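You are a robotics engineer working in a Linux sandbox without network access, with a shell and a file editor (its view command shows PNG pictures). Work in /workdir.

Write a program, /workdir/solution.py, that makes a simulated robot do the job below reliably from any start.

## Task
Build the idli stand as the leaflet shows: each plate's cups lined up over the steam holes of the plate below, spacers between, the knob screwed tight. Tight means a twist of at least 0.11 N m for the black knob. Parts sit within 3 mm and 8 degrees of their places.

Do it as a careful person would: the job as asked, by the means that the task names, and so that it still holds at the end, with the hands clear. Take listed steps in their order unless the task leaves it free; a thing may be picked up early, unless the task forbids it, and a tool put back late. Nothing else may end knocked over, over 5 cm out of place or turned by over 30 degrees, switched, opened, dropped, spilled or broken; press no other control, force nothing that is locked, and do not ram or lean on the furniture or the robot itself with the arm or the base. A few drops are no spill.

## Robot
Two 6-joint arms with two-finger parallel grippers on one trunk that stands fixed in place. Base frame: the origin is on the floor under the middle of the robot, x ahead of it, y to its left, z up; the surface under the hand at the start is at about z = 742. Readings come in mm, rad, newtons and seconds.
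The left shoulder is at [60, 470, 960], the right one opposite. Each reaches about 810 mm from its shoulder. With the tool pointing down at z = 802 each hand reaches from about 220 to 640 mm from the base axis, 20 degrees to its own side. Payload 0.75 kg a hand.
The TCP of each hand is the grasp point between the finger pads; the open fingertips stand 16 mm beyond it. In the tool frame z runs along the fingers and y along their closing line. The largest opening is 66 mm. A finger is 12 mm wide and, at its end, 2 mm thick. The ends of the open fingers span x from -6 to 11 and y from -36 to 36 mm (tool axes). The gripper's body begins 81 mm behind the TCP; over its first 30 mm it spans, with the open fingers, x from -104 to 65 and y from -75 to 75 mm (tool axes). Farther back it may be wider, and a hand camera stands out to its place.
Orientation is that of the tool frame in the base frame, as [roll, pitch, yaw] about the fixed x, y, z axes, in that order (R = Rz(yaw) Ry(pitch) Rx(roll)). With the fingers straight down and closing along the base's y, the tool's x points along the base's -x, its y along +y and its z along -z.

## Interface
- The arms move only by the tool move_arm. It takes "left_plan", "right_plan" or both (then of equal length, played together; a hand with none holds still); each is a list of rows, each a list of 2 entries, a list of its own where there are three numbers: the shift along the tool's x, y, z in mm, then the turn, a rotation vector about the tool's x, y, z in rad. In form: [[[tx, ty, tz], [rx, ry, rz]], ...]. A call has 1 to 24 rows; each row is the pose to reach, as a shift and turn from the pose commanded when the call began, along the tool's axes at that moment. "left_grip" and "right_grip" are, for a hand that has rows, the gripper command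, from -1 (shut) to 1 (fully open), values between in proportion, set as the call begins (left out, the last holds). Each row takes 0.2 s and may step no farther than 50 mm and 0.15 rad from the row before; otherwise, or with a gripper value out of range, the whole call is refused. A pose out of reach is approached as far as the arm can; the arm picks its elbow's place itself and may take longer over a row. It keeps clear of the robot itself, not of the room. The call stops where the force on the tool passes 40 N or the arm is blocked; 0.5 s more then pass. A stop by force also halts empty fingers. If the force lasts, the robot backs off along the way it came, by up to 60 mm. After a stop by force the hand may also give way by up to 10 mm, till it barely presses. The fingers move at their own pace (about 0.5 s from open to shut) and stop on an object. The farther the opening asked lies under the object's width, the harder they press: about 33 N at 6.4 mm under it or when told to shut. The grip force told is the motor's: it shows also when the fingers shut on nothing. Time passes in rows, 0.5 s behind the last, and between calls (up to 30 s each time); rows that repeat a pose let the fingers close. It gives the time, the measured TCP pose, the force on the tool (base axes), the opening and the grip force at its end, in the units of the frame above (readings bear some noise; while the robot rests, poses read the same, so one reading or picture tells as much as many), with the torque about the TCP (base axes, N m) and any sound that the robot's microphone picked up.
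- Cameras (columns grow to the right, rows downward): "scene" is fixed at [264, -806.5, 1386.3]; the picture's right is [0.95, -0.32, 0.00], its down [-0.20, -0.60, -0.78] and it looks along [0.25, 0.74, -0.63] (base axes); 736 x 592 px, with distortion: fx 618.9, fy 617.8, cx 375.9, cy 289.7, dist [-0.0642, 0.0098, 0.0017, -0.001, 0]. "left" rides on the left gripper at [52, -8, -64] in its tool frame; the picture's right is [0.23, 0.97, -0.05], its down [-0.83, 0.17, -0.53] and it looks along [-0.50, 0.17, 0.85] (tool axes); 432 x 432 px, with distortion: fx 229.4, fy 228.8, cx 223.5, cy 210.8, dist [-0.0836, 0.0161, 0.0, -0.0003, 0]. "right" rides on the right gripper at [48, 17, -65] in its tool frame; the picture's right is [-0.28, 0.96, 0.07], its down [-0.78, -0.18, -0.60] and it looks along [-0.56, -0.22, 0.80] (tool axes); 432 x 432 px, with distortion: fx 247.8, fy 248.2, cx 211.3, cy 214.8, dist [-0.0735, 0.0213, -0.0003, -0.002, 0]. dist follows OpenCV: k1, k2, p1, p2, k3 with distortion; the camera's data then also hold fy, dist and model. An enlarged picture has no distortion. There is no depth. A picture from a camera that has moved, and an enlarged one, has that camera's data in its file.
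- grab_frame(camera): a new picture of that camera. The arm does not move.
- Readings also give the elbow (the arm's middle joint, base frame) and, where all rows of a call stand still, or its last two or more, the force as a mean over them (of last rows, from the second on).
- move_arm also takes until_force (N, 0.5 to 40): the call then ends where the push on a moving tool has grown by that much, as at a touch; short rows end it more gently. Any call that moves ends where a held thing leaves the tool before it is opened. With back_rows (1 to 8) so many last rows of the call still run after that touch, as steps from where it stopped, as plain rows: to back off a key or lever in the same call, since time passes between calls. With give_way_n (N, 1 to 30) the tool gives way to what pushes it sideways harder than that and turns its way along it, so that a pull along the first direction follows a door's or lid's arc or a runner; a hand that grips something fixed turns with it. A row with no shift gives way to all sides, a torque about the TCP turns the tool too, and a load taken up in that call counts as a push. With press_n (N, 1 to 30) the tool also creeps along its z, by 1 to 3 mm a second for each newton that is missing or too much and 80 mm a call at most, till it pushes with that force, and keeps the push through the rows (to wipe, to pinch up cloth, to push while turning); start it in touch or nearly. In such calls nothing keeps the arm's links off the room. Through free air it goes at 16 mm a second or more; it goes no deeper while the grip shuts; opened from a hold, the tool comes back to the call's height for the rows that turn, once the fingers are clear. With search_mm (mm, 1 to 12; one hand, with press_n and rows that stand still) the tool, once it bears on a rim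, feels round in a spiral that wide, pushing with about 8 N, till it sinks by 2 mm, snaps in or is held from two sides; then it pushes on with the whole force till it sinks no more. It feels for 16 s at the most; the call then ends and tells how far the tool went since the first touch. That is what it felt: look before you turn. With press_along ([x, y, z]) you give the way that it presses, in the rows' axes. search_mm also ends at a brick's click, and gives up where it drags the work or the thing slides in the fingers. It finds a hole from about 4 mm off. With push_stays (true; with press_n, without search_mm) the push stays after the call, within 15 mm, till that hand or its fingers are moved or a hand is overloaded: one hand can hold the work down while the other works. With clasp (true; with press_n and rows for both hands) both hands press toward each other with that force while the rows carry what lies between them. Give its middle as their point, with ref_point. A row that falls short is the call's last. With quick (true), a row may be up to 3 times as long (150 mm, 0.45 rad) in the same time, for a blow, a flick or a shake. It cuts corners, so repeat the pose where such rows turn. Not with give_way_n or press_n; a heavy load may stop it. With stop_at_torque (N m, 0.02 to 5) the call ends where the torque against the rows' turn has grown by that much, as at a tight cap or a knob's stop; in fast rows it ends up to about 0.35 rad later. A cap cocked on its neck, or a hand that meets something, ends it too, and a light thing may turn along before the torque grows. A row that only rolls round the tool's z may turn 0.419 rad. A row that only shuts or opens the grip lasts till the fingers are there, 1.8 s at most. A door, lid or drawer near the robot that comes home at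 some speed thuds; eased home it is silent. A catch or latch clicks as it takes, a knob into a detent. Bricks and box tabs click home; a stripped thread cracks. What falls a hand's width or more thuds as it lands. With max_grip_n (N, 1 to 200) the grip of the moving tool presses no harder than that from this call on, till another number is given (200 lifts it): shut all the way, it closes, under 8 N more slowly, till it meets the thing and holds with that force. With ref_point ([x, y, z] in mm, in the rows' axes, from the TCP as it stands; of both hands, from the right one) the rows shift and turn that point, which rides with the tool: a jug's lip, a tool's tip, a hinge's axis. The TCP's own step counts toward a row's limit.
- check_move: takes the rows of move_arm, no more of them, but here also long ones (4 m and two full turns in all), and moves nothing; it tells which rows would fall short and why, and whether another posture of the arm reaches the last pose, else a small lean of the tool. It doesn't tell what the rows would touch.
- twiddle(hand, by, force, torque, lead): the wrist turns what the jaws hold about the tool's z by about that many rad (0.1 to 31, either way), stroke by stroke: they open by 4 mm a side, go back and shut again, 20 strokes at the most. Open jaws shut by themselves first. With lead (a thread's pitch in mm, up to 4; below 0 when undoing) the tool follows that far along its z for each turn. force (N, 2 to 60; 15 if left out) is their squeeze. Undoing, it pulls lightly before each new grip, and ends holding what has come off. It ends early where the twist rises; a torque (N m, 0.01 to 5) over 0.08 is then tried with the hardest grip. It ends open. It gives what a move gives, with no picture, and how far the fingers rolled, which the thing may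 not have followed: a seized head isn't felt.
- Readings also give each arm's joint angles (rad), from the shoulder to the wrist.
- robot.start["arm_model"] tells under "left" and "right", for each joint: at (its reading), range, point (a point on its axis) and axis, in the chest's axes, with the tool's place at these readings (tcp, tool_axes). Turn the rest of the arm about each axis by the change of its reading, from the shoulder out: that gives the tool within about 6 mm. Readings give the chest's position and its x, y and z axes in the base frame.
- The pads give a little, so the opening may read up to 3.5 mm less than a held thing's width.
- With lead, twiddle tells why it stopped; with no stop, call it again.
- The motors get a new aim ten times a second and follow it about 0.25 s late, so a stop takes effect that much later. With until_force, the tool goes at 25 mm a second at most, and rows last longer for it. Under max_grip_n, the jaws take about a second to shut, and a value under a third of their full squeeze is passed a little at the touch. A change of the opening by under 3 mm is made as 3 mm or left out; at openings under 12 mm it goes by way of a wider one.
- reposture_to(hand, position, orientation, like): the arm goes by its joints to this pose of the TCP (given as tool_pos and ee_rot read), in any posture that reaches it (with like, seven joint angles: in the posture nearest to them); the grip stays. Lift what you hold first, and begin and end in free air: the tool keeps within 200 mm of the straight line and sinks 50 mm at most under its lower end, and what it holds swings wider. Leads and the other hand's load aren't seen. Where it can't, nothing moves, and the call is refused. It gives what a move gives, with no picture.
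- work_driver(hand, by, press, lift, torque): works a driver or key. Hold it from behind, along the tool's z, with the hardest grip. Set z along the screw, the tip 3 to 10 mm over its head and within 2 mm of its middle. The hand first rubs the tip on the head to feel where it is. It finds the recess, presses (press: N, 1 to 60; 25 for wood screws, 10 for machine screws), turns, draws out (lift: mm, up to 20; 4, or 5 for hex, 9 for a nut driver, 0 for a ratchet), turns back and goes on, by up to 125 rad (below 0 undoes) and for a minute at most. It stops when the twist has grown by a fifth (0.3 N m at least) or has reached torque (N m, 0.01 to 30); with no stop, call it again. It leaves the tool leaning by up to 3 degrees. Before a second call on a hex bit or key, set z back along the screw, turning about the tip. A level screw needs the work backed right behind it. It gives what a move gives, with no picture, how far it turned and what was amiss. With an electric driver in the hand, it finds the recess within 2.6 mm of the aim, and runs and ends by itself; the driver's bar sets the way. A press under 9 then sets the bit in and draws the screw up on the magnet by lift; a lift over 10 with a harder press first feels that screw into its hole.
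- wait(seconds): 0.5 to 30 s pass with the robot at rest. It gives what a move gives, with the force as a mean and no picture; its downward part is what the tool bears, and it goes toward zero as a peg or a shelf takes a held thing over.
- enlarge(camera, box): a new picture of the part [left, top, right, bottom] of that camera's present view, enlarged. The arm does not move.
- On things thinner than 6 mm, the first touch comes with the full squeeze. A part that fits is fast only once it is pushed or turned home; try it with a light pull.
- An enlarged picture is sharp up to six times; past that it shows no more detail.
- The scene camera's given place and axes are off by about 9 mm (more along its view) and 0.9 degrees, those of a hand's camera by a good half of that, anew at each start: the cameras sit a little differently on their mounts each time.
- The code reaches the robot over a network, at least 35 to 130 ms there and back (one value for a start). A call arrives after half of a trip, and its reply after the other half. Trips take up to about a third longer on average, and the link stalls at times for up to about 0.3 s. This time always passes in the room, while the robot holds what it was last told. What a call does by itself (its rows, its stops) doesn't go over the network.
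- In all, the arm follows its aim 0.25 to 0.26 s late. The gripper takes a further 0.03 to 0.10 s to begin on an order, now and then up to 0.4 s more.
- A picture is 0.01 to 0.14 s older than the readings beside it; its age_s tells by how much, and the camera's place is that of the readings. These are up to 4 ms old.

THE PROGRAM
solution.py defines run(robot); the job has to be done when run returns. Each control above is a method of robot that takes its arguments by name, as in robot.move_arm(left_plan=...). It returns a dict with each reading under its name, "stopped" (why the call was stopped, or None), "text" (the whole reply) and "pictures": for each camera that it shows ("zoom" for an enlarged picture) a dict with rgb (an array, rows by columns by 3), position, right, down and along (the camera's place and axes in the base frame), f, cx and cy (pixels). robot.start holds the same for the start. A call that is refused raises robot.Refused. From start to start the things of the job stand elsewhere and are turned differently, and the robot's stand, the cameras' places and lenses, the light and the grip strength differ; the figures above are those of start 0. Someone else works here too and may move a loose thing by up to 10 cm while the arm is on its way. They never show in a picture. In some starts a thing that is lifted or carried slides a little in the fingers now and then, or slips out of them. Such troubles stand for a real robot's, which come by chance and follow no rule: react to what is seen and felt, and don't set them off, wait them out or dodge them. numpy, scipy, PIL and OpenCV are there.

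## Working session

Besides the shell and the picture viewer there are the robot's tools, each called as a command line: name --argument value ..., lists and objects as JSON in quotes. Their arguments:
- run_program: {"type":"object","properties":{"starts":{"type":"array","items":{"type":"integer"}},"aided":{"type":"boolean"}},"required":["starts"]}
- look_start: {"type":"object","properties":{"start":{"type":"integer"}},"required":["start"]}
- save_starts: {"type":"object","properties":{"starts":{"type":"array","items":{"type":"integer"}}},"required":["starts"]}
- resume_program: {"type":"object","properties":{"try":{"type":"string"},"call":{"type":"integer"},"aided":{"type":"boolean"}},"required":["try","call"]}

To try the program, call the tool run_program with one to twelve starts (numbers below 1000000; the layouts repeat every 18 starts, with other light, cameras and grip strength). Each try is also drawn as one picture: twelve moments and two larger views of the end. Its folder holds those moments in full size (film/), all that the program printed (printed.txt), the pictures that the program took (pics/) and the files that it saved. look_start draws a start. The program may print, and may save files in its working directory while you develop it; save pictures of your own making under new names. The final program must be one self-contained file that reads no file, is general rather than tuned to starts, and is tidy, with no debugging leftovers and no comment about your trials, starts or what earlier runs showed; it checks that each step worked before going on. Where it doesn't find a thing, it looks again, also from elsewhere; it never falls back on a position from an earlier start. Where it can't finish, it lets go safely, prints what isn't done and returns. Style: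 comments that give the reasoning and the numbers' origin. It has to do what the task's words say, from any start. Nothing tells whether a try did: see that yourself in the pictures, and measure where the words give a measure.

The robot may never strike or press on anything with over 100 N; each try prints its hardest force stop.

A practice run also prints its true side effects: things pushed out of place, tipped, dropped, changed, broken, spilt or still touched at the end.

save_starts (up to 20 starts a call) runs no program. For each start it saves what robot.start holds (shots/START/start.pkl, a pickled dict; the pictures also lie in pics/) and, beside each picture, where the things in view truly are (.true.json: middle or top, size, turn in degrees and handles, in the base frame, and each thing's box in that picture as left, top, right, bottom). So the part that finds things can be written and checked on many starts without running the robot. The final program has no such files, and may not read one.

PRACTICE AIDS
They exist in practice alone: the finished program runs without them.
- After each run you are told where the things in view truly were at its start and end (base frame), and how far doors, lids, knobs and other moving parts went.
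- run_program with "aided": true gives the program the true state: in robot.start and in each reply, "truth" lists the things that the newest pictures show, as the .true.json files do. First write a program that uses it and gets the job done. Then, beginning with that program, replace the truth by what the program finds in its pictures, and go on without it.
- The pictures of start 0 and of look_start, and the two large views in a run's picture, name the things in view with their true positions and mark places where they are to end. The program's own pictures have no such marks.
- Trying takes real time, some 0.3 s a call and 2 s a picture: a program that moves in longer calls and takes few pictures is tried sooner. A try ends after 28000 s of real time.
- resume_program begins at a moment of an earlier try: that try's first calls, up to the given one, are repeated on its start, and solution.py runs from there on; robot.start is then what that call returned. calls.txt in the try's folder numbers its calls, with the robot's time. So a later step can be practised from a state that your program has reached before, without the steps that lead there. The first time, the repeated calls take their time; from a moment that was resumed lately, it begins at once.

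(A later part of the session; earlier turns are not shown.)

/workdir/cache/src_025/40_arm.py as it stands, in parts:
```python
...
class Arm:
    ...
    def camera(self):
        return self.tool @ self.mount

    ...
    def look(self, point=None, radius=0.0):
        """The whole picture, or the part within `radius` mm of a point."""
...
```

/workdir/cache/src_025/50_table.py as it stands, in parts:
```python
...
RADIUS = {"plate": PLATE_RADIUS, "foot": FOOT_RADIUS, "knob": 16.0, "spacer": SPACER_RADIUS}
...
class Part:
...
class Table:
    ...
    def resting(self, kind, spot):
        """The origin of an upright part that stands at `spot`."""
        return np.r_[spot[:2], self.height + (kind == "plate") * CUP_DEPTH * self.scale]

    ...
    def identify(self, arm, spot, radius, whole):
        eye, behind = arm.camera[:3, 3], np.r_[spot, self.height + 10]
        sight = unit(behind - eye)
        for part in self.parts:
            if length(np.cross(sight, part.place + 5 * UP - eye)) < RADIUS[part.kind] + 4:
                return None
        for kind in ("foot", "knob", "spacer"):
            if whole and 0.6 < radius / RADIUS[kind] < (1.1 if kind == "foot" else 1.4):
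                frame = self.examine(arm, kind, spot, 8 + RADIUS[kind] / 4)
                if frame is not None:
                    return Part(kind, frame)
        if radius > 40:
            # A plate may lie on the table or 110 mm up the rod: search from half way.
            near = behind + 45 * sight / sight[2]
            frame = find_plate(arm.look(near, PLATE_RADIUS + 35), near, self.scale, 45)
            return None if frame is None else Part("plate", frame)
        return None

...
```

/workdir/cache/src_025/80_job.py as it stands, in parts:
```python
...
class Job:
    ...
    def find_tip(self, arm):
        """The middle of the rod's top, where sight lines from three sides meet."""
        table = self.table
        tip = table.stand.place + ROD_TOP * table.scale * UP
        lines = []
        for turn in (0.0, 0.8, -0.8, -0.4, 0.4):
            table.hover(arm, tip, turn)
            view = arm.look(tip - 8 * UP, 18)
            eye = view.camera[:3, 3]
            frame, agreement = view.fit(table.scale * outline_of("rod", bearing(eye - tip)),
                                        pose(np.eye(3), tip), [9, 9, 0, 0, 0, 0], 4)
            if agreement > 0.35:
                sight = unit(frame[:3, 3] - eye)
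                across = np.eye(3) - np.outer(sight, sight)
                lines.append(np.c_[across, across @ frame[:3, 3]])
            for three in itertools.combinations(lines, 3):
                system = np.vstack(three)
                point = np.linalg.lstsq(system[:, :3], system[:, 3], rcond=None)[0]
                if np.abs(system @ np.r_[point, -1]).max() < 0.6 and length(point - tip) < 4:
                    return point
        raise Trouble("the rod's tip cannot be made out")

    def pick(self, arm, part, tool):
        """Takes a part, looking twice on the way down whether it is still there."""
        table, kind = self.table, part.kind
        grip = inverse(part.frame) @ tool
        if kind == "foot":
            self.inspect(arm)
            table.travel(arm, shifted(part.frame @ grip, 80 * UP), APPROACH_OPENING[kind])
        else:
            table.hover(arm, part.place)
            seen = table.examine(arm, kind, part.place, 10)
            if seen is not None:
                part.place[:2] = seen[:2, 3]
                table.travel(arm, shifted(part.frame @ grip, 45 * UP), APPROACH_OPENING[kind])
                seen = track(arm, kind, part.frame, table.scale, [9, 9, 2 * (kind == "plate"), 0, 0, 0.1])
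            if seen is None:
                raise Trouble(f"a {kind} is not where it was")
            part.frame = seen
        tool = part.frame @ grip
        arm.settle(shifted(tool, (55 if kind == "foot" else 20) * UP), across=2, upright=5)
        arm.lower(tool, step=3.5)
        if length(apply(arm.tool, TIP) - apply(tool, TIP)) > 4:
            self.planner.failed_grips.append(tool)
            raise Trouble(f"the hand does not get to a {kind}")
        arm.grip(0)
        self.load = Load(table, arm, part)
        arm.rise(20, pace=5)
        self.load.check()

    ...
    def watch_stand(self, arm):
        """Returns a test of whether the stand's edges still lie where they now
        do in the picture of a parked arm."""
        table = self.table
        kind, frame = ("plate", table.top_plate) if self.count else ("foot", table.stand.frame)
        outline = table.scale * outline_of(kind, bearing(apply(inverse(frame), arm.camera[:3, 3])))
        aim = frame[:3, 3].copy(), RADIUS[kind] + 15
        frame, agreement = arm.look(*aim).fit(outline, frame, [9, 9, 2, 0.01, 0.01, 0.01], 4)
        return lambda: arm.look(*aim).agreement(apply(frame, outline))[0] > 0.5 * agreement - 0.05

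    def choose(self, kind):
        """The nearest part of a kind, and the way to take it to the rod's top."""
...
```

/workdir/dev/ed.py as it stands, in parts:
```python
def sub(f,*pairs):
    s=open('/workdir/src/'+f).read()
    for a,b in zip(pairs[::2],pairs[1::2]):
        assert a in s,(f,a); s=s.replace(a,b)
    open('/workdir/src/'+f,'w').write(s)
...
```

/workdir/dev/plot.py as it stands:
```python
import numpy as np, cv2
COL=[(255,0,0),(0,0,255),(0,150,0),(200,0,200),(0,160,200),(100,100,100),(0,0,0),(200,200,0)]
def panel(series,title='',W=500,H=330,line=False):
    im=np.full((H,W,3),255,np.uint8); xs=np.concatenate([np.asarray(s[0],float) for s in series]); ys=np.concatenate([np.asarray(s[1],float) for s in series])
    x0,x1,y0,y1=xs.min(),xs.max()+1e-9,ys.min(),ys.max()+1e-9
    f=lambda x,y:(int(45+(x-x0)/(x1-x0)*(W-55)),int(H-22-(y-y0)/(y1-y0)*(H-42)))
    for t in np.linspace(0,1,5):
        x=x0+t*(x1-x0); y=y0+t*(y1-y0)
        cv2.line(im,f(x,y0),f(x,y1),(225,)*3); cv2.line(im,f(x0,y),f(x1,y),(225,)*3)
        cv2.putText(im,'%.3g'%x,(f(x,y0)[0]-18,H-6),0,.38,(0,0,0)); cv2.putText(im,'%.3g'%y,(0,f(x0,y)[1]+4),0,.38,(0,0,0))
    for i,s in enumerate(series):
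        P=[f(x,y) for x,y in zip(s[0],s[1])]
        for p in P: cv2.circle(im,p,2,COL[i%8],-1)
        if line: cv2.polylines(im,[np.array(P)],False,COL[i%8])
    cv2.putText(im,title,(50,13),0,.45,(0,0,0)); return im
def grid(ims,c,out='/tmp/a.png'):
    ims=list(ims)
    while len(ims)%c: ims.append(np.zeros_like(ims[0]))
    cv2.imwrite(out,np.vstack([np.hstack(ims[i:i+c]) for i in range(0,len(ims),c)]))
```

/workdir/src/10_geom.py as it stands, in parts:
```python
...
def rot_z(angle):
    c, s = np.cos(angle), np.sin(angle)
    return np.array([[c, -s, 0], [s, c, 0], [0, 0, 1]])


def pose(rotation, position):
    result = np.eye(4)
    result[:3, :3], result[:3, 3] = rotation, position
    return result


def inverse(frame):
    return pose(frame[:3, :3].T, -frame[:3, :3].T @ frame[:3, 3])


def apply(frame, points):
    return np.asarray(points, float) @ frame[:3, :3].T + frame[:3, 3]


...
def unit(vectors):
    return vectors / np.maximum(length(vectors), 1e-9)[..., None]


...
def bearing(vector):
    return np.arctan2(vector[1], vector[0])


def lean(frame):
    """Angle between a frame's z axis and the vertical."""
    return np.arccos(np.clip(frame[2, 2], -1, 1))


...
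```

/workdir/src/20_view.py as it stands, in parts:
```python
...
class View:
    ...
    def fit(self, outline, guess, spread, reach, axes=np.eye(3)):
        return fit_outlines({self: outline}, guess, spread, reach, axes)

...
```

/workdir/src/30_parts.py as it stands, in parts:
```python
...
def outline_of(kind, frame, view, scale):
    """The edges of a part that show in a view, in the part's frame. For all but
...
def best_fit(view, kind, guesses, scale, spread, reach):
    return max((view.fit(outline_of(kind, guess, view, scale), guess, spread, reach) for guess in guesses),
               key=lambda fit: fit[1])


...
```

```bash
cd /workdir && ls dev cache; cat dev/dbg.py dev/dbg2.py; cat dev/ed.py; cat dev/tr.sh; cat /tmp/d.py; cat dev/e12.py
```

```text
cache:
src_025

dev:
base0.py
cal.pkl
cal0.py
cal1.py
cal2.py
cal3.py
cal4.py
dbg.py
dbg2.py
e1.py
e10.py
e11.py
e12.py
e2.py
e3.py
e4.py
e5.py
e6.py
e7.py
e8.py
e9.py
ed.py
fing.pkl
fing.py
fing2.py
g10.py
g2.py
g3.py
g4.py
g5.py
g6.py
g7.py
g8.py
g9.py
geo.py
id1.py
lib.py
mont.py
pl.sh
plot.py
res.py
sv.py
t1.py
t2.py
t3.py
tr.sh
v0.py
views.pkl

# ---- dev only
import pickle, time as _time, traceback
np.set_printoptions(precision=2, suppress=True, linewidth=200)
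VIEWS=[]; TRUTH=[None]; LAST=[None]
_look=Arm.look
def _dlook(self,point=None,radius=0.0,tag=None):
    import sys
    e=self.robot.enlarge; box={}
    class R:
        def enlarge(s,**k):
            r=e(**k); box['p']=r['pictures']['zoom']; TRUTH[0]=r.get('truth'); return r
    rb=self.robot; self.robot=R()
    try: v=_look(self,point,radius)
    finally: self.robot=rb
    p=box['p']; v.n=len(VIEWS)
    VIEWS.append(dict(tag=tag or sys._getframe(1).f_code.co_name,h=self.hand,pic=dict(jpg=cv2.imencode('.png',p['rgb'])[1],f=p['f'],cx=p['cx'],cy=p['cy']),cam=v.camera,tool=self.tool,reading=self.reading,command=self.command,w=self.opening,point=point,radius=radius,truth=TRUTH[0],notes=[]))
    v.notes=VIEWS[-1]['notes']
    return v
Arm.look=_dlook
_fit=View.fit
def _dfit(self,outline,frame,*a,**k):
    r=_fit(self,outline,frame,*a,**k)
    if hasattr(self,'notes'): self.notes.append((apply(r[0],outline),r[1],r[0],frame))
    return r
View.fit=_dfit
_read=Arm.read
def _dread(self,reply):
    LAST[0]=reply; return _read(self,reply)
Arm.read=_dread
def dump(**k):
    pickle.dump(dict(views=VIEWS,**k),open('log.pkl','wb'))
def P(T): return f"{T[:3,3]} lean {np.degrees(T[:2,2])} yaw {np.degrees(bearing(T[:,0])):.1f}"
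def cached(T,robot):
    import os,glob
    key='cal_%.1f_%.1f.pkl'%(robot.start['left_tool_pos'][0],robot.start['pictures']['left']['f'])
    fs=glob.glob('/workdir/runs/*/'+key)
    if fs:
        A,T.survey.scale,T.survey.table,parts,T.top=pickle.load(open(sorted(fs)[-1],'rb')); T.parts=[Part(*p) for p in parts]
        for a,x in zip(T.arms,A):
            a.zero_errors,a.base_error,a.mount=x; a.reposture(pose(pointing_down(0), [340, 440 * a.side, T.height + SCAN_HEIGHT]))
    else:
        T.calibrate(); T.scan()
        pickle.dump(([(a.zero_errors,a.base_error,a.mount) for a in T.arms],T.scale,T.height,[(p.kind,p.frame) for p in T.parts],T.top),open(key,'wb'))

def fmt(x):
    if isinstance(x,np.ndarray): return P(x) if x.shape==(4,4) else str(x)
    if isinstance(x,Arm): return x.hand
    if isinstance(x,Part): return f'{x.kind}{x.place.round()}'
    if isinstance(x,(list,tuple)): return '('+', '.join(map(fmt,x[:4]))+')'
    if isinstance(x,float): return '%.2f'%x
    return str(x)
def say(*a): print(f"{LAST[0]['time']:.0f}s v{len(VIEWS)-1}",*a)
def spy(owner,name,pre=None,post=None):
    f=owner[name] if isinstance(owner,dict) else getattr(owner,name)
    def g(*a,**k):
        if pre: say(name,pre(*a))
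        r=f(*a,**k)
        if post: say(' ',name,'->',post(r,*a))
        return r
    if isinstance(owner,dict): owner[name]=g
    else: setattr(owner,name,g)
def ag(): return ' '.join('%.2f'%n[1] for n in VIEWS[-1]['notes'])
def tl(a,t): return f"tilt {np.pi-lean(t):.2f} turn {wrap(bearing(t[:,1])-np.pi/2-a.outward(t[:3,3])):.2f} slack {a.slack(t):.2f}"
spy(Job,'add',lambda s,k:'=========== '+k)
spy(Job,'move',lambda s,p,*a:'======= '+fmt(p)+fmt(a))
spy(Job,'pick',lambda s,a,p,t:f"{a.hand} {fmt(p)} {tl(a,t)}")
spy(Job,'inspect',None,lambda r,s,a:f"{a.hand} count {s.count} {fmt(s.table.top_plate) if s.count else s.table.stand.place} z/s {s.count and (s.table.top_plate[2,3]-s.table.height)/s.table.scale:.1f} [{ag()}]")
spy(Job,'find_tip',None,lambda r,s,a:f"{r} rel {r-s.table.stand.place-ROD_TOP*s.table.scale*UP} "+' '.join('%.2f'%v['notes'][0][1] for v in VIEWS[-5:] if v['tag']=='find_tip'))
spy(Table,'calibrate',None,lambda r,s:f"n {len(s.survey.sightings)} good {list(s.survey.good_sightings.values())} misfit {np.percentile(length(s.survey._misfits())[:2*len(s.survey.sightings):2],[50,90,100])} tips {len(s.survey.tips)} scale {s.scale:.3f} z {s.height:.1f}")
spy(Table,'scan',None,lambda r,s,*a:' '.join(map(fmt,[s.stand]+s.parts)))
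spy(globals(),'track',None,lambda r,a,k,f,*x:f"{k} w {a.opening} [{ag()}] "+('None' if r is None else f"{(inverse(f)@r)[:3,3]} {np.degrees(rotvec(inverse(f)@r))}"))
spy(Arm,'lower',None,lambda r,a,g,p=TIP,*x:f"{r} gap {apply(a.tool,p)-apply(g,p)} lag {a.reading[2,3]-a.command[2,3]:.1f} {tl(a,g)} w {a.opening}")
_cal=Table.calibrate
def _ccal(T):
    import glob
    st=T.arms[0].robot.start
    key='cal3_%.1f_%.1f.pkl'%(st['left_tool_pos'][0],st['pictures']['left']['f'])
    fs=glob.glob('/workdir/runs/*/'+key) if USE_CACHE else []
    if fs:
        A,T.survey.scale,T.survey.table=pickle.load(open(sorted(fs)[-1],'rb'))
        for a,x in zip(T.arms,A):
            T.calibrated=True; a.zero_errors,a.base,a.mount=x; a.reposture(pose(pointing_down(0), [340, 440 * a.side, T.height + SCAN_HEIGHT]))
    else:
        _cal(T)
        pickle.dump(([(a.zero_errors,a.base,a.mount) for a in T.arms],T.scale,T.height),open(key,'wb'))
Table.calibrate=_ccal
USE_CACHE=True
_run=run; JOB=[]
_init=Job.__init__
def _dinit(s,r): JOB.append(s); _init(s,r)
Job.__init__=_dinit
_att=Job.attempt
def _datt(s,step):
    def f():
        try: step()
        except ValueError: traceback.print_exc(file=__import__('sys').stdout); raise
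        except Exception: say('-----'); raise
    return _att(s,f)
Job.attempt=_datt
def run(robot):
    try: _run(robot)
    except BaseException: traceback.print_exc(file=__import__('sys').stdout)
    J=JOB[0]
    T=J.table
    dump(**EXTRA,scale=T.scale,table=T.height,start=robot.start,arms=[(a.zero_errors,a.base,a.mount,a.command) for a in T.arms],stand=T.stand and T.stand.frame,top_plate=T.top_plate,room=T.room,load=J.load and (J.load.arm.hand,J.load.held))
    print('\n'*30+' '*2500)
STEPS=open('steps.txt','w')
_send=Arm.send
def _dsend(s,c,*a,**k):
    import sys
    f=sys._getframe(1); names=f.f_code.co_name+'<'+f.f_back.f_code.co_name
    try: return _send(s,c,*a,**k)
    finally:
        r=LAST[0]; t=s.tool
        print(r['time'],s.hand[0],names,len(c),'tip',apply(t,TIP).round(1),'ax',np.degrees(t[:2,2]).round(1),'yaw %.1f'%np.degrees(bearing(t[:,1])),'lead',(1000*(s.chain.joints(s.command)-s.chain.joints(s.reading))).round().astype(int),'F',r[s.hand+'_ft_force'],'w',s.opening,r['stopped'] or '',r.get('sound') or '',file=STEPS,flush=True)
Arm.send=_dsend
EXTRA={}
spy(Job,'screw',lambda s:'=========== ',lambda r,s:f"twist {s.twist:.3f} gap {s.knob[2,3]-s.table.top_plate[2,3]-10*s.table.scale:.1f}")
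spy(Job,'tighten',None,lambda r,*a:'%.3f'%r)
spy(Arm,'twist',None,lambda r,*a:'%.3f'%r)
spy(globals(),'knob_on_hub',None,lambda r,v,h,s:f"{r[0][:3,3]-h} {r[1]:.2f}")
spy(Job,'align',lambda s:'error %.1f'%np.degrees(wrap(s.due_yaw-bearing(s.table.top_plate[:,0]),THIRD)))
spy(Table,'unexplained',None,lambda r,*a:str(r))
def sub(f,*pairs):
    s=open('/workdir/src/'+f).read()
    for a,b in zip(pairs[::2],pairs[1::2]):
        assert a in s,(f,a); s=s.replace(a,b)
    open('/workdir/src/'+f,'w').write(s)
def cut(f,a,b,new):
    s=open('/workdir/src/'+f).read(); i=s.index(a); j=s.index(b,i) if b else len(s); open('/workdir/src/'+f,'w').write(s[:i]+new+s[j:])
#!/bin/bash
# tr.sh RUN : troubles of each start
for d in $(ls -dv /workdir/runs/$1_*); do echo "== $(basename $d) $(grep -o 'screw -> .*' $d/printed.txt | tr '\n' ' ')"; grep -E -A1 -- '-----|Traceback' $d/printed.txt | grep -v '^--$' | sed 's/-----//; s/Trouble: //' | paste - - | awk '{t=$1" "$2; $1="";$2=""; if($0==p){n++}else{if(n)print "     x"n" more"; n=0; print "  ",t,$0}; p=$0} END{if(n)print "     x"n" more"}' | cut -c1-150 | head -${2:-8}; grep -E 'Not done|Error' $d/printed.txt|head -3; done

def fmt(x):
    if isinstance(x,np.ndarray): return P(x) if x.shape==(4,4) else str(x)
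    if isinstance(x,Arm): return x.hand
    if isinstance(x,Part): return f'{x.kind}{x.place.round()}'
    if isinstance(x,(list,tuple)): return '('+', '.join(map(fmt,x[:4]))+')'
    if isinstance(x,float): return '%.2f'%x
    return str(x)
def say(*a): print(f"{LAST[0]['time']:.0f}s v{len(VIEWS)-1}",*a)
def spy(owner,name,pre=None,post=None):
    f=owner[name] if isinstance(owner,dict) else getattr(owner,name)
    def g(*a,**k):
        if pre: say(name,pre(*a))
        r=f(*a,**k)
        if post: say(' ',name,'->',post(r,*a))
        return r
    if isinstance(owner,dict): owner[name]=g
    else: setattr(owner,name,g)
def ag(): return ' '.join('%.2f'%n[1] for n in VIEWS[-1]['notes'])
def tl(a,t): return f"tilt {np.pi-lean(t):.2f} turn {wrap(bearing(t[:,1])-np.pi/2-a.outward(t[:3,3])):.2f} slack {a.slack(t):.2f}"
spy(Job,'add',lambda s,k:'=========== '+k)
spy(Job,'move',lambda s,p,*a:'======= '+fmt(p)+fmt(a))
spy(Job,'pick',lambda s,a,p,t:f"{a.hand} {fmt(p)} {tl(a,t)}")
spy(Job,'inspect',None,lambda r,s,a:f"{a.hand} count {s.count} {fmt(s.table.top_plate) if s.count else s.table.stand.place} z/s {s.count and (s.table.top_plate[2,3]-s.table.height)/s.table.scale:.1f} [{ag()}]")
spy(Job,'find_tip',None,lambda r,s,a:f"{r} rel {r-s.table.stand.place-ROD_TOP*s.table.scale*UP} "+' '.join('%.2f'%v['notes'][0][1] for v in VIEWS[-5:] if v['tag']=='find_tip'))
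spy(Table,'calibrate',None,lambda r,s:f"n {len(s.survey.sightings)} misfit {np.percentile(r,[50,90,100])} tips {len(s.survey.tips)} scale {s.scale:.3f} z {s.height:.1f}")
spy(Table,'scan',None,lambda r,s,*a:' '.join(map(fmt,[s.stand]+s.parts)))
spy(globals(),'track',None,lambda r,a,k,f,*x:f"{k} w {a.opening} [{ag()}] "+('None' if r is None else f"{(inverse(f)@r)[:3,3]} {np.degrees(rotvec(inverse(f)@r))}"))
spy(Arm,'lower',None,lambda r,a,g,p=TIP,*x:f"{r} gap {apply(a.tool,p)-apply(g,p)} lag {a.reading[2,3]-a.command[2,3]:.1f} {tl(a,g)} w {a.opening}")
_cal=Table.calibrate
def _ccal(T):
    import glob
    st=T.arms[0].robot.start
    key='cal3_%.1f_%.1f.pkl'%(st['left_tool_pos'][0],st['pictures']['left']['f'])
    fs=glob.glob('/workdir/runs/*/'+key) if USE_CACHE else []
    if fs:
        A,T.survey.scale,T.survey.table=pickle.load(open(sorted(fs)[-1],'rb'))
        for a,x in zip(T.arms,A):
            a.zero_errors,a.base,a.mount=x; a.reposture(pose(pointing_down(0), [340, 440 * a.side, T.height + SCAN_HEIGHT]))
    else:
        _cal(T)
        pickle.dump(([(a.zero_errors,a.base,a.mount) for a in T.arms],T.scale,T.height),open(key,'wb'))
Table.calibrate=_ccal
USE_CACHE=True
def run(robot):
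    J=Job(robot)
    try: J.do()
    except BaseException: traceback.print_exc()
    T=J.table
    dump(**EXTRA,scale=T.scale,table=T.height,start=robot.start,arms=[(a.zero_errors,a.base,a.mount,a.command) for a in T.arms],stand=T.stand and T.stand.frame,top_plate=T.top_plate,room=T.room,load=J.load and (J.load.arm.hand,J.load.held))
    print('\n'*30+' '*2500)
STEPS=open('steps.txt','w')
_send=Arm.send
def _dsend(s,c,*a,**k):
    import sys
    f=sys._getframe(1); names=f.f_code.co_name+'<'+f.f_back.f_code.co_name
    try: return _send(s,c,*a,**k)
    finally:
        r=LAST[0]; t=s.tool
        print(r['time'],s.hand[0],names,len(c),'tip',apply(t,TIP).round(1),'ax',np.degrees(t[:2,2]).round(1),'yaw %.1f'%np.degrees(bearing(t[:,1])),'lead',(1000*(s.chain.joints(s.command)-s.chain.joints(s.reading))).round().astype(int),'F',r[s.hand+'_ft_force'],'w',s.opening,r['stopped'] or '',r.get('sound') or '',file=STEPS,flush=True)
Arm.send=_dsend
EXTRA={}
spy(Job,'screw',lambda s:'=========== ',lambda r,s:f"twist {s.twist:.3f} gap {s.knob[2,3]-s.table.top_plate[2,3]-10*s.table.scale:.1f}")
spy(Job,'tighten',None,lambda r,*a:'%.3f'%r)
spy(Arm,'twist',None,lambda r,*a:'%.3f'%r)
spy(globals(),'knob_on_hub',None,lambda r,v,h,s:f"{r[0][:3,3]-h} {r[1]:.2f}")
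spy(Job,'align',lambda s:'error %.1f'%np.degrees(wrap(s.due_yaw-bearing(s.table.top_plate[:,0]),THIRD)))
spy(Table,'unexplained',None,lambda r,*a:str(r))
def run(robot):
    D=pickle.load(open('/workdir/runs/022_start%d/log.pkl'%(2 if robot.wait(seconds=.5)['time']<680 else 4),'rb'))
    class R:
        start=D['start']
        def __getattr__(s,n): return getattr(robot,n)
    J=Job(R()); T=J.table
    T.survey.scale,T.survey.table,T.room=D['scale'],D['table'],D['room']; now=robot.wait(seconds=.5)
    for a,x in zip(J.arms,D['arms']):
        a.zero_errors,a.base,a.mount,_=x; a.read(now); a.reposture(a.tool)
    p=np.array([341.6,-32.6,848] if robot.wait(seconds=.5)['time']<680 else [437.9,-78.5,848]); T.top_plate=pose(np.eye(3),p); T.stand=Part('foot',pose(np.eye(3),T.resting('foot',p)))
    try:
        J.inspect(J.arms[1])
        for _ in range(3):
            if J.twist<=TIGHT: J.screw()
        J.free_hands()
    except BaseException: traceback.print_exc()
    dump(); print('\n'*30+' '*2500)
def run(robot):
    J=Job(robot); T=J.table
    rng=np.random.default_rng(int(robot.start['left_tool_pos'][0]*10))
    try:
        T.calibrate(); T.scan(0)
        small=[p for p in T.parts if p.kind!='plate']; plates=[p for p in T.parts if p.kind=='plate']
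        for i,p in enumerate(small):
            q=sorted(plates,key=lambda q:length(q.place-p.place))[int(rng.random()<.4)]
            spot=q.place[:2]+rng.uniform(-40,40,2) if rng.random()<(.8 if p.kind=='spacer' else .4) else p.place[:2]+[15,0]
            plan=J.planner.transfer(p,[pose(rot_z(y),np.r_[spot,T.height+rng.uniform(50,130)]) for y in ANY_YAW])
            if plan is None: continue
            def f():
                arm,tool,target=plan; J.pick(arm,p,tool); J.load.carry(target)
                if p.kind=='knob':
                    t=arm.tool; arm.go(shifted(t@pose(rot_y(-rng.uniform(.5,.9)),np.zeros(3)),25*UP))
                arm.grip(44); print('dropped',p.kind,J.load.frame[:3,3]); J.load=None
            J.attempt(f); J.load=None; J.attempt(J.withdraw)
        p=min(plates,key=lambda q:length(q.place-T.stand.place))
        off=unit(p.place-T.stand.place)*[1,1,0]*rng.uniform(10,50)
        plan=J.planner.transfer(p,[pose(rot_z(y),T.stand.place+off+ROD_TOP*T.scale*UP) for y in ANY_YAW],onto_stand=True)
        def look_all(kinds):
            for t in robot.grab_frame(camera='scene')['truth']:
                if t['name'].split()[-1] in kinds and (t['name'][-5:]!='plate' or t['tilt']>2):
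                    c=np.array(t['centre']); print(t['name'],c-T.height*UP,t['yaw'],t['tilt'])
                    for turn in (0,.8,-.8):
                        arm=T.nearest_arm(c); T.hover(arm,c,turn)
                        for r in ((50,24) if 'knob' in kinds else (110,)): arm.look(c+np.r_[rng.uniform(-.3,.3,2)*(r-20),0],r,tag=t['name'].split()[-1]+str(r)); VIEWS[-1]['true']=t
        look_all(('spacer','knob'))
        if plan:
            arm,tool,target=plan; J.pick(arm,p,tool); J.load.carry(target); arm.grip(44); print('dropped plate',J.load.frame[:3,3]-T.stand.place); J.load=None; J.withdraw()
            look_all(('plate',))
        J.withdraw()
    except BaseException: traceback.print_exc(file=__import__('sys').stdout)
    dump(scale=T.scale,table=T.height,start=robot.start,arms=[(a.zero_errors,a.base,a.mount,a.command) for a in T.arms])
    print('\n'*30+' '*2500)
```

```bash
cd /workdir && cat dev/lib.py; cat dev/t3.py; cat dev/sv.py; ls; ls runs 2>/dev/null | tail -30
```

```text
import glob,pickle,sys
for _f in sorted(glob.glob('/workdir/src/[1-8]*.py')): exec(compile(open(_f).read(),_f,'exec'))
from plot import *
np.set_printoptions(precision=2,suppress=True,linewidth=200)
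def camT(p): return pose(Rotation.from_matrix(np.c_[p['right'],p['down'],p['along']]).as_matrix(),p['position'])
def draw(rgb,view=None,outs=(),pts=(),size=432,text=''):
    k=size/rgb.shape[1]; im=cv2.resize(np.ascontiguousarray(rgb[:,:,::-1]),None,fx=k,fy=k,interpolation=cv2.INTER_AREA if k<1 else cv2.INTER_CUBIC)
    for i,o in enumerate(outs):
        for u in view.pixels(o[:,0] if o.ndim==3 else o):
            if np.abs(u).max()<5000: cv2.circle(im,tuple(int(round(16*v)) for v in (u+.5)*k-.5),10,[(0,0,255),(0,255,255),(255,0,0),(255,0,255)][i%4],-1,cv2.LINE_AA,4)
    for u in pts: cv2.circle(im,tuple(int(v) for v in (np.array(u)+.5)*k),5,(255,255,0),1)
    cv2.putText(im,text,(2,12),0,.42,(0,255,255)); return im
def load(run):
    D=pickle.load(open(glob.glob(f'/workdir/runs/{run}')[0]+'/log.pkl','rb'))
    for i,v in enumerate(D['views']): v['i']=i
    return D
def vw(v):
    if 'rgb' not in v['pic']: v['pic']['rgb']=cv2.imdecode(v['pic']['jpg'],1)
    return View(v['pic'],v['cam'])
def show(v,size=300,outs=None,flip=True,gain=1.):
    view=vw(v)
    if outs is None: outs=[max(v['notes'],key=lambda n:n[1])[0]] if v['notes'] else []
    im=draw(np.clip(v['pic']['rgb']*gain,0,255).astype(np.uint8),view,outs,size=size)
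    if flip: im=np.ascontiguousarray(im[::-1,::-1])
    cv2.putText(im,f"{v['i']} {v['h'][0]} {v['tag']} "+' '.join('%.2f'%n[1] for n in v['notes'][:4]),(2,12),0,.42,(0,255,255)); return im

class FakeArm(Arm):
    def __init__(s,D,v):
        s.hand=v['h']; s.chain=Chain(D['start'],s.hand); s.zero_errors,s.base,s.mount,_=D['arms'][s.hand=='right']; s.reading=v['reading']; s.opening=v['w']; s.v=v; s.side=1 if s.hand=='left' else -1
    def look(s,*a): return vw(s.v)
def faketable(D):
    T=Table([]); T.survey.scale,T.survey.table=D['scale'],D['table']; return T
from lib import *
import time
L=[]; st=np.arange(-30,31.); G=np.array(list(itertools.product(st,st,np.arange(-10,11,2.)))); G=G[length(G[:,:2])<=30]
for s in (7,9,13,5,2):
    D=load(f'026_start{s}'); V=[v for v in D['views'] if v['tag'] in('knob50','spacer50') and v['true']['centre'][2]>700]
    for i in range(0,len(V),3):
        vs=V[i:i+3]; v=vs[0]; k=v['tag'][:-2]; W=[vw(x) for x in vs]; t=time.time(); tr=v['true']; near=np.mean([x['point'] for x in vs],0)
        f,a=find_fallen(W,k,near+G,D['scale']); c=apply(f,(13.5 if k=='knob' else 8)*D['scale']*UP); t=time.time()-t
        tl=np.degrees(lean(f)); e=abs(tl-tr['tilt']); e=min(e,abs(180-tl-tr['tilt'])) if k=='spacer' else e
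        P=near+G; a2=find_fallen(W,k,P[length(P[:,:2]-c[:2])>16],D['scale'])[1] if a<.75 else 0
        print(f"{k[0]}{tr['tilt']}z{tr['centre'][2]-D['table']:.0f}:{a:.2f}({a2:.2f})/dz{c[2]-tr['centre'][2]:.0f}/{e:.0f}",end='  ')
        if a<.62 or e>10: L+=[show(x,200,[apply(f,outline_of(k,f,w,D['scale']))]) for x,w in zip(vs[:2],W)]
    print('%.1f'%t)
grid(L[:12],6)
# sv.py run size cols sel...   sel: tag | a-b | n
from lib import *
D=load(sys.argv[1]); V=D['views']; size,cols=int(sys.argv[2]),int(sys.argv[3]); L=[]
for s in sys.argv[4:]:
    if s[0].isdigit():
        a,_,b=s.partition('-'); L+=V[int(a):int(b or a)+1]
    else: L+=[v for v in V if v['tag']==s]
import os
if os.path.exists('/tmp/a.png'): os.remove('/tmp/a.png')
grid([show(v,size) for v in L],cols)
__pycache__
cache
dev
mk.sh
pics
runs
shots
solution.py
src
start0
016_start2
016_start3
016_start4
017_start4
018_start2
019_start2
020_start2
021_start2
022_start2
022_start4
023_start2
024_start4
025_start0
025_start1
025_start10
025_start11
025_start12
025_start13
025_start3
025_start5
025_start6
025_start7
025_start8
025_start9
026_start13
026_start2
026_start3
026_start5
026_start7
026_start9
```

```bash
cd /workdir/dev && python - <<'E'
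from ed import *
sub('80_job.py','''            eye = view.camera[:3, 3]
            frame, agreement = view.fit(table.scale * outline_of("rod", bearing(eye - tip)),
                                        pose(np.eye(3), tip), [9, 9, 0, 0, 0, 0], 4)
            if agreement > 0.35:
                sight = unit(frame[:3, 3] - eye)''','''            frame, agreement = best_fit(view, "rod", [pose(np.eye(3), tip)], table.scale, [9, 9, 0, 0, 0, 0], 4)
            if agreement > 0.35:
                sight = unit(frame[:3, 3] - view.eye)''',
'''table.scale, [9, 9, 2 * (kind == "plate"), 0, 0, 0.1])''','''table.scale, held=False)''',
'''        outline = table.scale * outline_of(kind, bearing(apply(inverse(frame), arm.camera[:3, 3])))
        aim = frame[:3, 3].copy(), RADIUS[kind] + 15
        frame, agreement = arm.look(*aim).fit(outline, frame, [9, 9, 2, 0.01, 0.01, 0.01], 4)
        return lambda: arm.look(*aim).agreement(apply(frame, outline))[0] > 0.5 * agreement - 0.05''',
'''        aim = frame[:3, 3].copy(), RADIUS[kind] + 15
        view = arm.look(*aim)
        outline = outline_of(kind, frame, view, table.scale)
        frame, agreement = view.fit(outline, frame, [9, 9, 2, 0.01, 0.01, 0.01], 4)
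        return lambda: arm.look(*aim).agreement(apply(frame, outline)) > 0.5 * agreement - 0.05''')
sub('50_table.py','''            return None if frame is None else Part("plate", frame)
''','''            if frame is not None and lean(frame) < 0.04 and frame[2, 3] < self.height + 14:
                frame = pose(rot_z(bearing(frame[:, 0])), self.resting("plate", frame[:2, 3]))
            return None if frame is None else Part("plate", frame)
''')
E
cd /workdir; ./mk.sh dev/dbg.py dev/dbg2.py; ls runs/025_start0 runs/025_start0/film | head -40
```

```text
1866 solution.py
runs/025_start0:
cal3_318.9_229.4.pkl
calls.txt
film
film.png
log.pkl
pics
printed.txt
solution.py
steps.txt

runs/025_start0/film:
00_0s.png
01_51s.png
02_102s.png
03_208s.png
04_321s.png
05_493s.png
06_680s.png
07_837s.png
08_1033s.png
09_1416s.png
10_1745s.png
11_2148s.png
```

run_program --starts '[16,17,2,4]' --aided true

```text
start 16: the program ran to its end; ended at 973 s after 801 calls; force stops 0; side effects: none; picture: runs/027_start16/film.png
truly, at the start (base frame, mm): idli stand foot middle [443.0, -13.0, 812.0], turned -106.0 degrees; idli plate middle [510.0, 154.0, 754.0], turned -107.0 degrees; steel spacer middle [374.0, 172.0, 751.0], turned -118.0 degrees; idli plate middle [519.0, -233.0, 754.0], turned -51.0 degrees; steel spacer middle [370.0, 112.0, 751.0], turned -27.0 degrees; idli plate middle [412.0, 289.0, 754.0], turned 31.0 degrees; steel spacer middle [289.0, -95.0, 751.0], turned -99.0 degrees; idli plate middle [376.0, -310.0, 754.0], turned -50.0 degrees; black knob middle [310.0, -164.0, 757.0], turned -93.0 degrees
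truly, at the end (base frame, mm): idli stand foot middle [298.0, 17.0, 812.0], turned -90.0 degrees; idli plate middle [298.0, 17.0, 768.0], turned -134.0 degrees; steel spacer middle [297.0, 17.0, 844.0], turned -129.0 degrees; idli plate middle [297.0, 16.0, 826.0], turned -15.0 degrees; steel spacer middle [298.0, 17.0, 786.0], turned -49.0 degrees; idli plate middle [298.0, 18.0, 797.0], turned 45.0 degrees; steel spacer middle [297.0, 16.0, 815.0], turned -96.0 degrees; idli plate middle [297.0, 17.0, 854.0], turned 45.0 degrees; black knob middle [298.0, 17.0, 878.0], turned -64.0 degrees

start 17: the program ran to its end; ended at 1082 s after 936 calls; force stops 0; side effects: none; picture: runs/027_start17/film.png
truly, at the start (base frame, mm): idli stand foot middle [469.0, 30.0, 803.0], turned -85.0 degrees; idli plate middle [535.0, 231.0, 748.0], turned -78.0 degrees; steel spacer middle [303.0, 156.0, 746.0], turned 174.0 degrees; idli plate middle [555.0, -145.0, 748.0], turned 0.0 degrees; steel spacer middle [347.0, 68.0, 746.0], turned -93.0 degrees; idli plate middle [364.0, 361.0, 748.0], turned -26.0 degrees; steel spacer middle [345.0, -21.0, 746.0], turned -145.0 degrees; idli plate middle [437.0, -292.0, 748.0], turned -78.0 degrees; black knob middle [365.0, -139.0, 751.0], turned -118.0 degrees
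truly, at the end (base frame, mm): idli stand foot middle [396.0, 82.0, 803.0], turned -94.0 degrees; idli plate middle [396.0, 81.0, 762.0], turned -115.0 degrees; steel spacer middle [396.0, 82.0, 806.0], turned -162.0 degrees; idli plate middle [396.0, 82.0, 789.0], turned 63.0 degrees; steel spacer middle [396.0, 81.0, 833.0], turned -107.0 degrees; idli plate middle [396.0, 81.0, 816.0], turned -118.0 degrees; steel spacer middle [396.0, 82.0, 779.0], turned -168.0 degrees; idli plate middle [396.0, 81.0, 843.0], turned 62.0 degrees; black knob middle [396.0, 82.0, 865.0], turned 4.0 degrees

start 2: the program ran to its end; ended at 828 s after 699 calls; force stops 0; side effects: none; picture: runs/027_start2/film.png
truly, at the start (base frame, mm): idli stand foot middle [434.0, 27.0, 805.0], turned -97.0 degrees; idli plate middle [502.0, 210.0, 748.0], turned -94.0 degrees; steel spacer middle [346.0, 157.0, 746.0], turned 97.0 degrees; idli plate middle [465.0, -170.0, 748.0], turned -27.0 degrees; steel spacer middle [278.0, 67.0, 746.0], turned -84.0 degrees; idli plate middle [363.0, 339.0, 748.0], turned -14.0 degrees; steel spacer middle [332.0, -162.0, 746.0], turned -104.0 degrees; idli plate middle [366.0, -333.0, 748.0], turned -74.0 degrees; black knob middle [320.0, -83.0, 751.0], turned 75.0 degrees
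truly, at the end (base frame, mm): idli stand foot middle [335.0, -33.0, 805.0], turned -112.0 degrees; idli plate middle [335.0, -33.0, 790.0], turned 179.0 degrees; steel spacer middle [335.0, -34.0, 837.0], turned 83.0 degrees; idli plate middle [335.0, -33.0, 762.0], turned -2.0 degrees; steel spacer middle [335.0, -33.0, 780.0], turned -56.0 degrees; idli plate middle [334.0, -33.0, 847.0], turned -60.0 degrees; steel spacer middle [335.0, -33.0, 808.0], turned -85.0 degrees; idli plate middle [334.0, -33.0, 819.0], turned 0.0 degrees; black knob middle [335.0, -33.0, 870.0], turned 13.0 degrees

start 4: the program ran to its end; ended at 982 s after 936 calls; force stops 0; side effects: none; picture: runs/027_start4/film.png
truly, at the start (base frame, mm): idli stand foot middle [441.0, -75.0, 806.0], turned -90.0 degrees; idli plate middle [486.0, 115.0, 750.0], turned -106.0 degrees; steel spacer middle [349.0, 80.0, 747.0], turned -152.0 degrees; idli plate middle [451.0, -254.0, 750.0], turned -40.0 degrees; steel spacer middle [227.0, -8.0, 747.0], turned -55.0 degrees; idli plate middle [319.0, 258.0, 750.0], turned 12.0 degrees; steel spacer middle [327.0, -189.0, 747.0], turned 34.0 degrees; idli plate middle [351.0, -399.0, 750.0], turned -79.0 degrees; black knob middle [287.0, -113.0, 753.0], turned -78.0 degrees
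truly, at the end (base frame, mm): idli stand foot middle [440.0, -77.0, 806.0], turned -93.0 degrees; idli plate middle [440.0, -76.0, 791.0], turned -77.0 degrees; steel spacer middle [441.0, -76.0, 809.0], turned -159.0 degrees; idli plate middle [440.0, -76.0, 763.0], turned -16.0 degrees; steel spacer middle [440.0, -77.0, 837.0], turned -176.0 degrees; idli plate middle [440.0, -76.0, 847.0], turned -76.0 degrees; steel spacer middle [441.0, -77.0, 781.0], turned 42.0 degrees; idli plate middle [440.0, -77.0, 819.0], turned -17.0 degrees; black knob middle [440.0, -77.0, 870.0], turned 34.0 degrees
```

```bash
cd /workdir; dev/tr.sh 027; cp -r src cache/src_027; grep -E "screw|tighten|twist" runs/027_start17/printed.txt | awk '{printf "%s %s %s; ", $1,$3,$5}'; echo; grep -E "roll<screw" runs/027_start17/steps.txt | cut -c1-170
```

```text
== 027_start2 screw -> twist 0.000 gap 2.0 screw -> twist 0.184 gap 0.3 
== 027_start4 screw -> twist 0.205 gap 0.4 
   65s v50   a plate is not where it was.
   571s v181   the left arm did not finish a move (stopped in row 19 (left hand): the held thing left the tool; the commanded pose is now the measured
== 027_start16 screw -> twist 0.208 gap 0.3 
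== 027_start17 screw -> twist 0.000 gap 0.6 screw -> twist 0.181 gap 0.6 
   958s v226   the hand does not get down the rod.
754s screw ; 947s screw twist; 947s screw ; 1020s screw ; 1043s twist 0.020; 1043s twist -0.000; 1050s twist 0.143; 1052s twist 0.129; 1055s twist 0.138; 1058s twist 0.192; 1061s twist 0.181; 1063s twist 0.191; 1066s twist 0.220; 1066s tighten 0.181; 1077s screw twist; 
779.7 l roll<screw 26 tip [400.3  79.6 865.2] ax [-0.2  0.3] yaw -117.7 lead [ 0  2  0 -2  6 12] F [2.2, -3.3, 6.3] w 25.2  
802.3 l roll<screw 46 tip [400.2  79.7 863.8] ax [0.  0.2] yaw -117.7 lead [-2  4 -6 -1  9 13] F [3.3, -4.9, 6.3] w 25.2  
826.5 l roll<screw 46 tip [403.5  79.  866.9] ax [ 0.7 -0.6] yaw -117.5 lead [-6  0 -2  0  5 12] F [3.5, -4.0, 9.2] w 25.2  
847.8 l roll<screw 46 tip [403.1  80.  865. ] ax [ 0.7 -0.4] yaw -117.6 lead [-3  1  0 -2  3 12] F [4.0, -3.1, 10.3] w 25.2  
871.4 l roll<screw 46 tip [402.5  80.6 866.3] ax [ 1.1 -0.3] yaw -117.7 lead [ 0  2 -3 -4  6 14] F [6.2, -5.9, 12.4] w 25.2  
895.5 l roll<screw 46 tip [404.1  80.7 869.5] ax [ 1.6 -1. ] yaw -117.6 lead [-6  4 -2  0  5 12] F [-2.4, 4.9, 4.9] w 24.8  
920.0 l roll<screw 47 tip [403.   81.4 866. ] ax [ 1.8 -0.9] yaw -116.9 lead [-3  2 -6 -3  7 28] F [2.3, -0.4, 3.2] w 25.2  
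931.2 l roll<screw 47 tip [399.2  76.6 867.7] ax [ 2.2 -1.4] yaw -169.0 lead [0 0 0 0 0 0] F [0.7, -0.2, 2.5] w 25.4 stopped in row 3 (left hand): the torque grew by the 
1035.1 l roll<screw 26 tip [395.3  85.4 860.9] ax [-0.1 -0.3] yaw 45.9 lead [0 0 0 0 0 0] F [1.2, -0.9, 3.1] w 25.2 stopped in row 3 (left hand): the torque grew by the a
```

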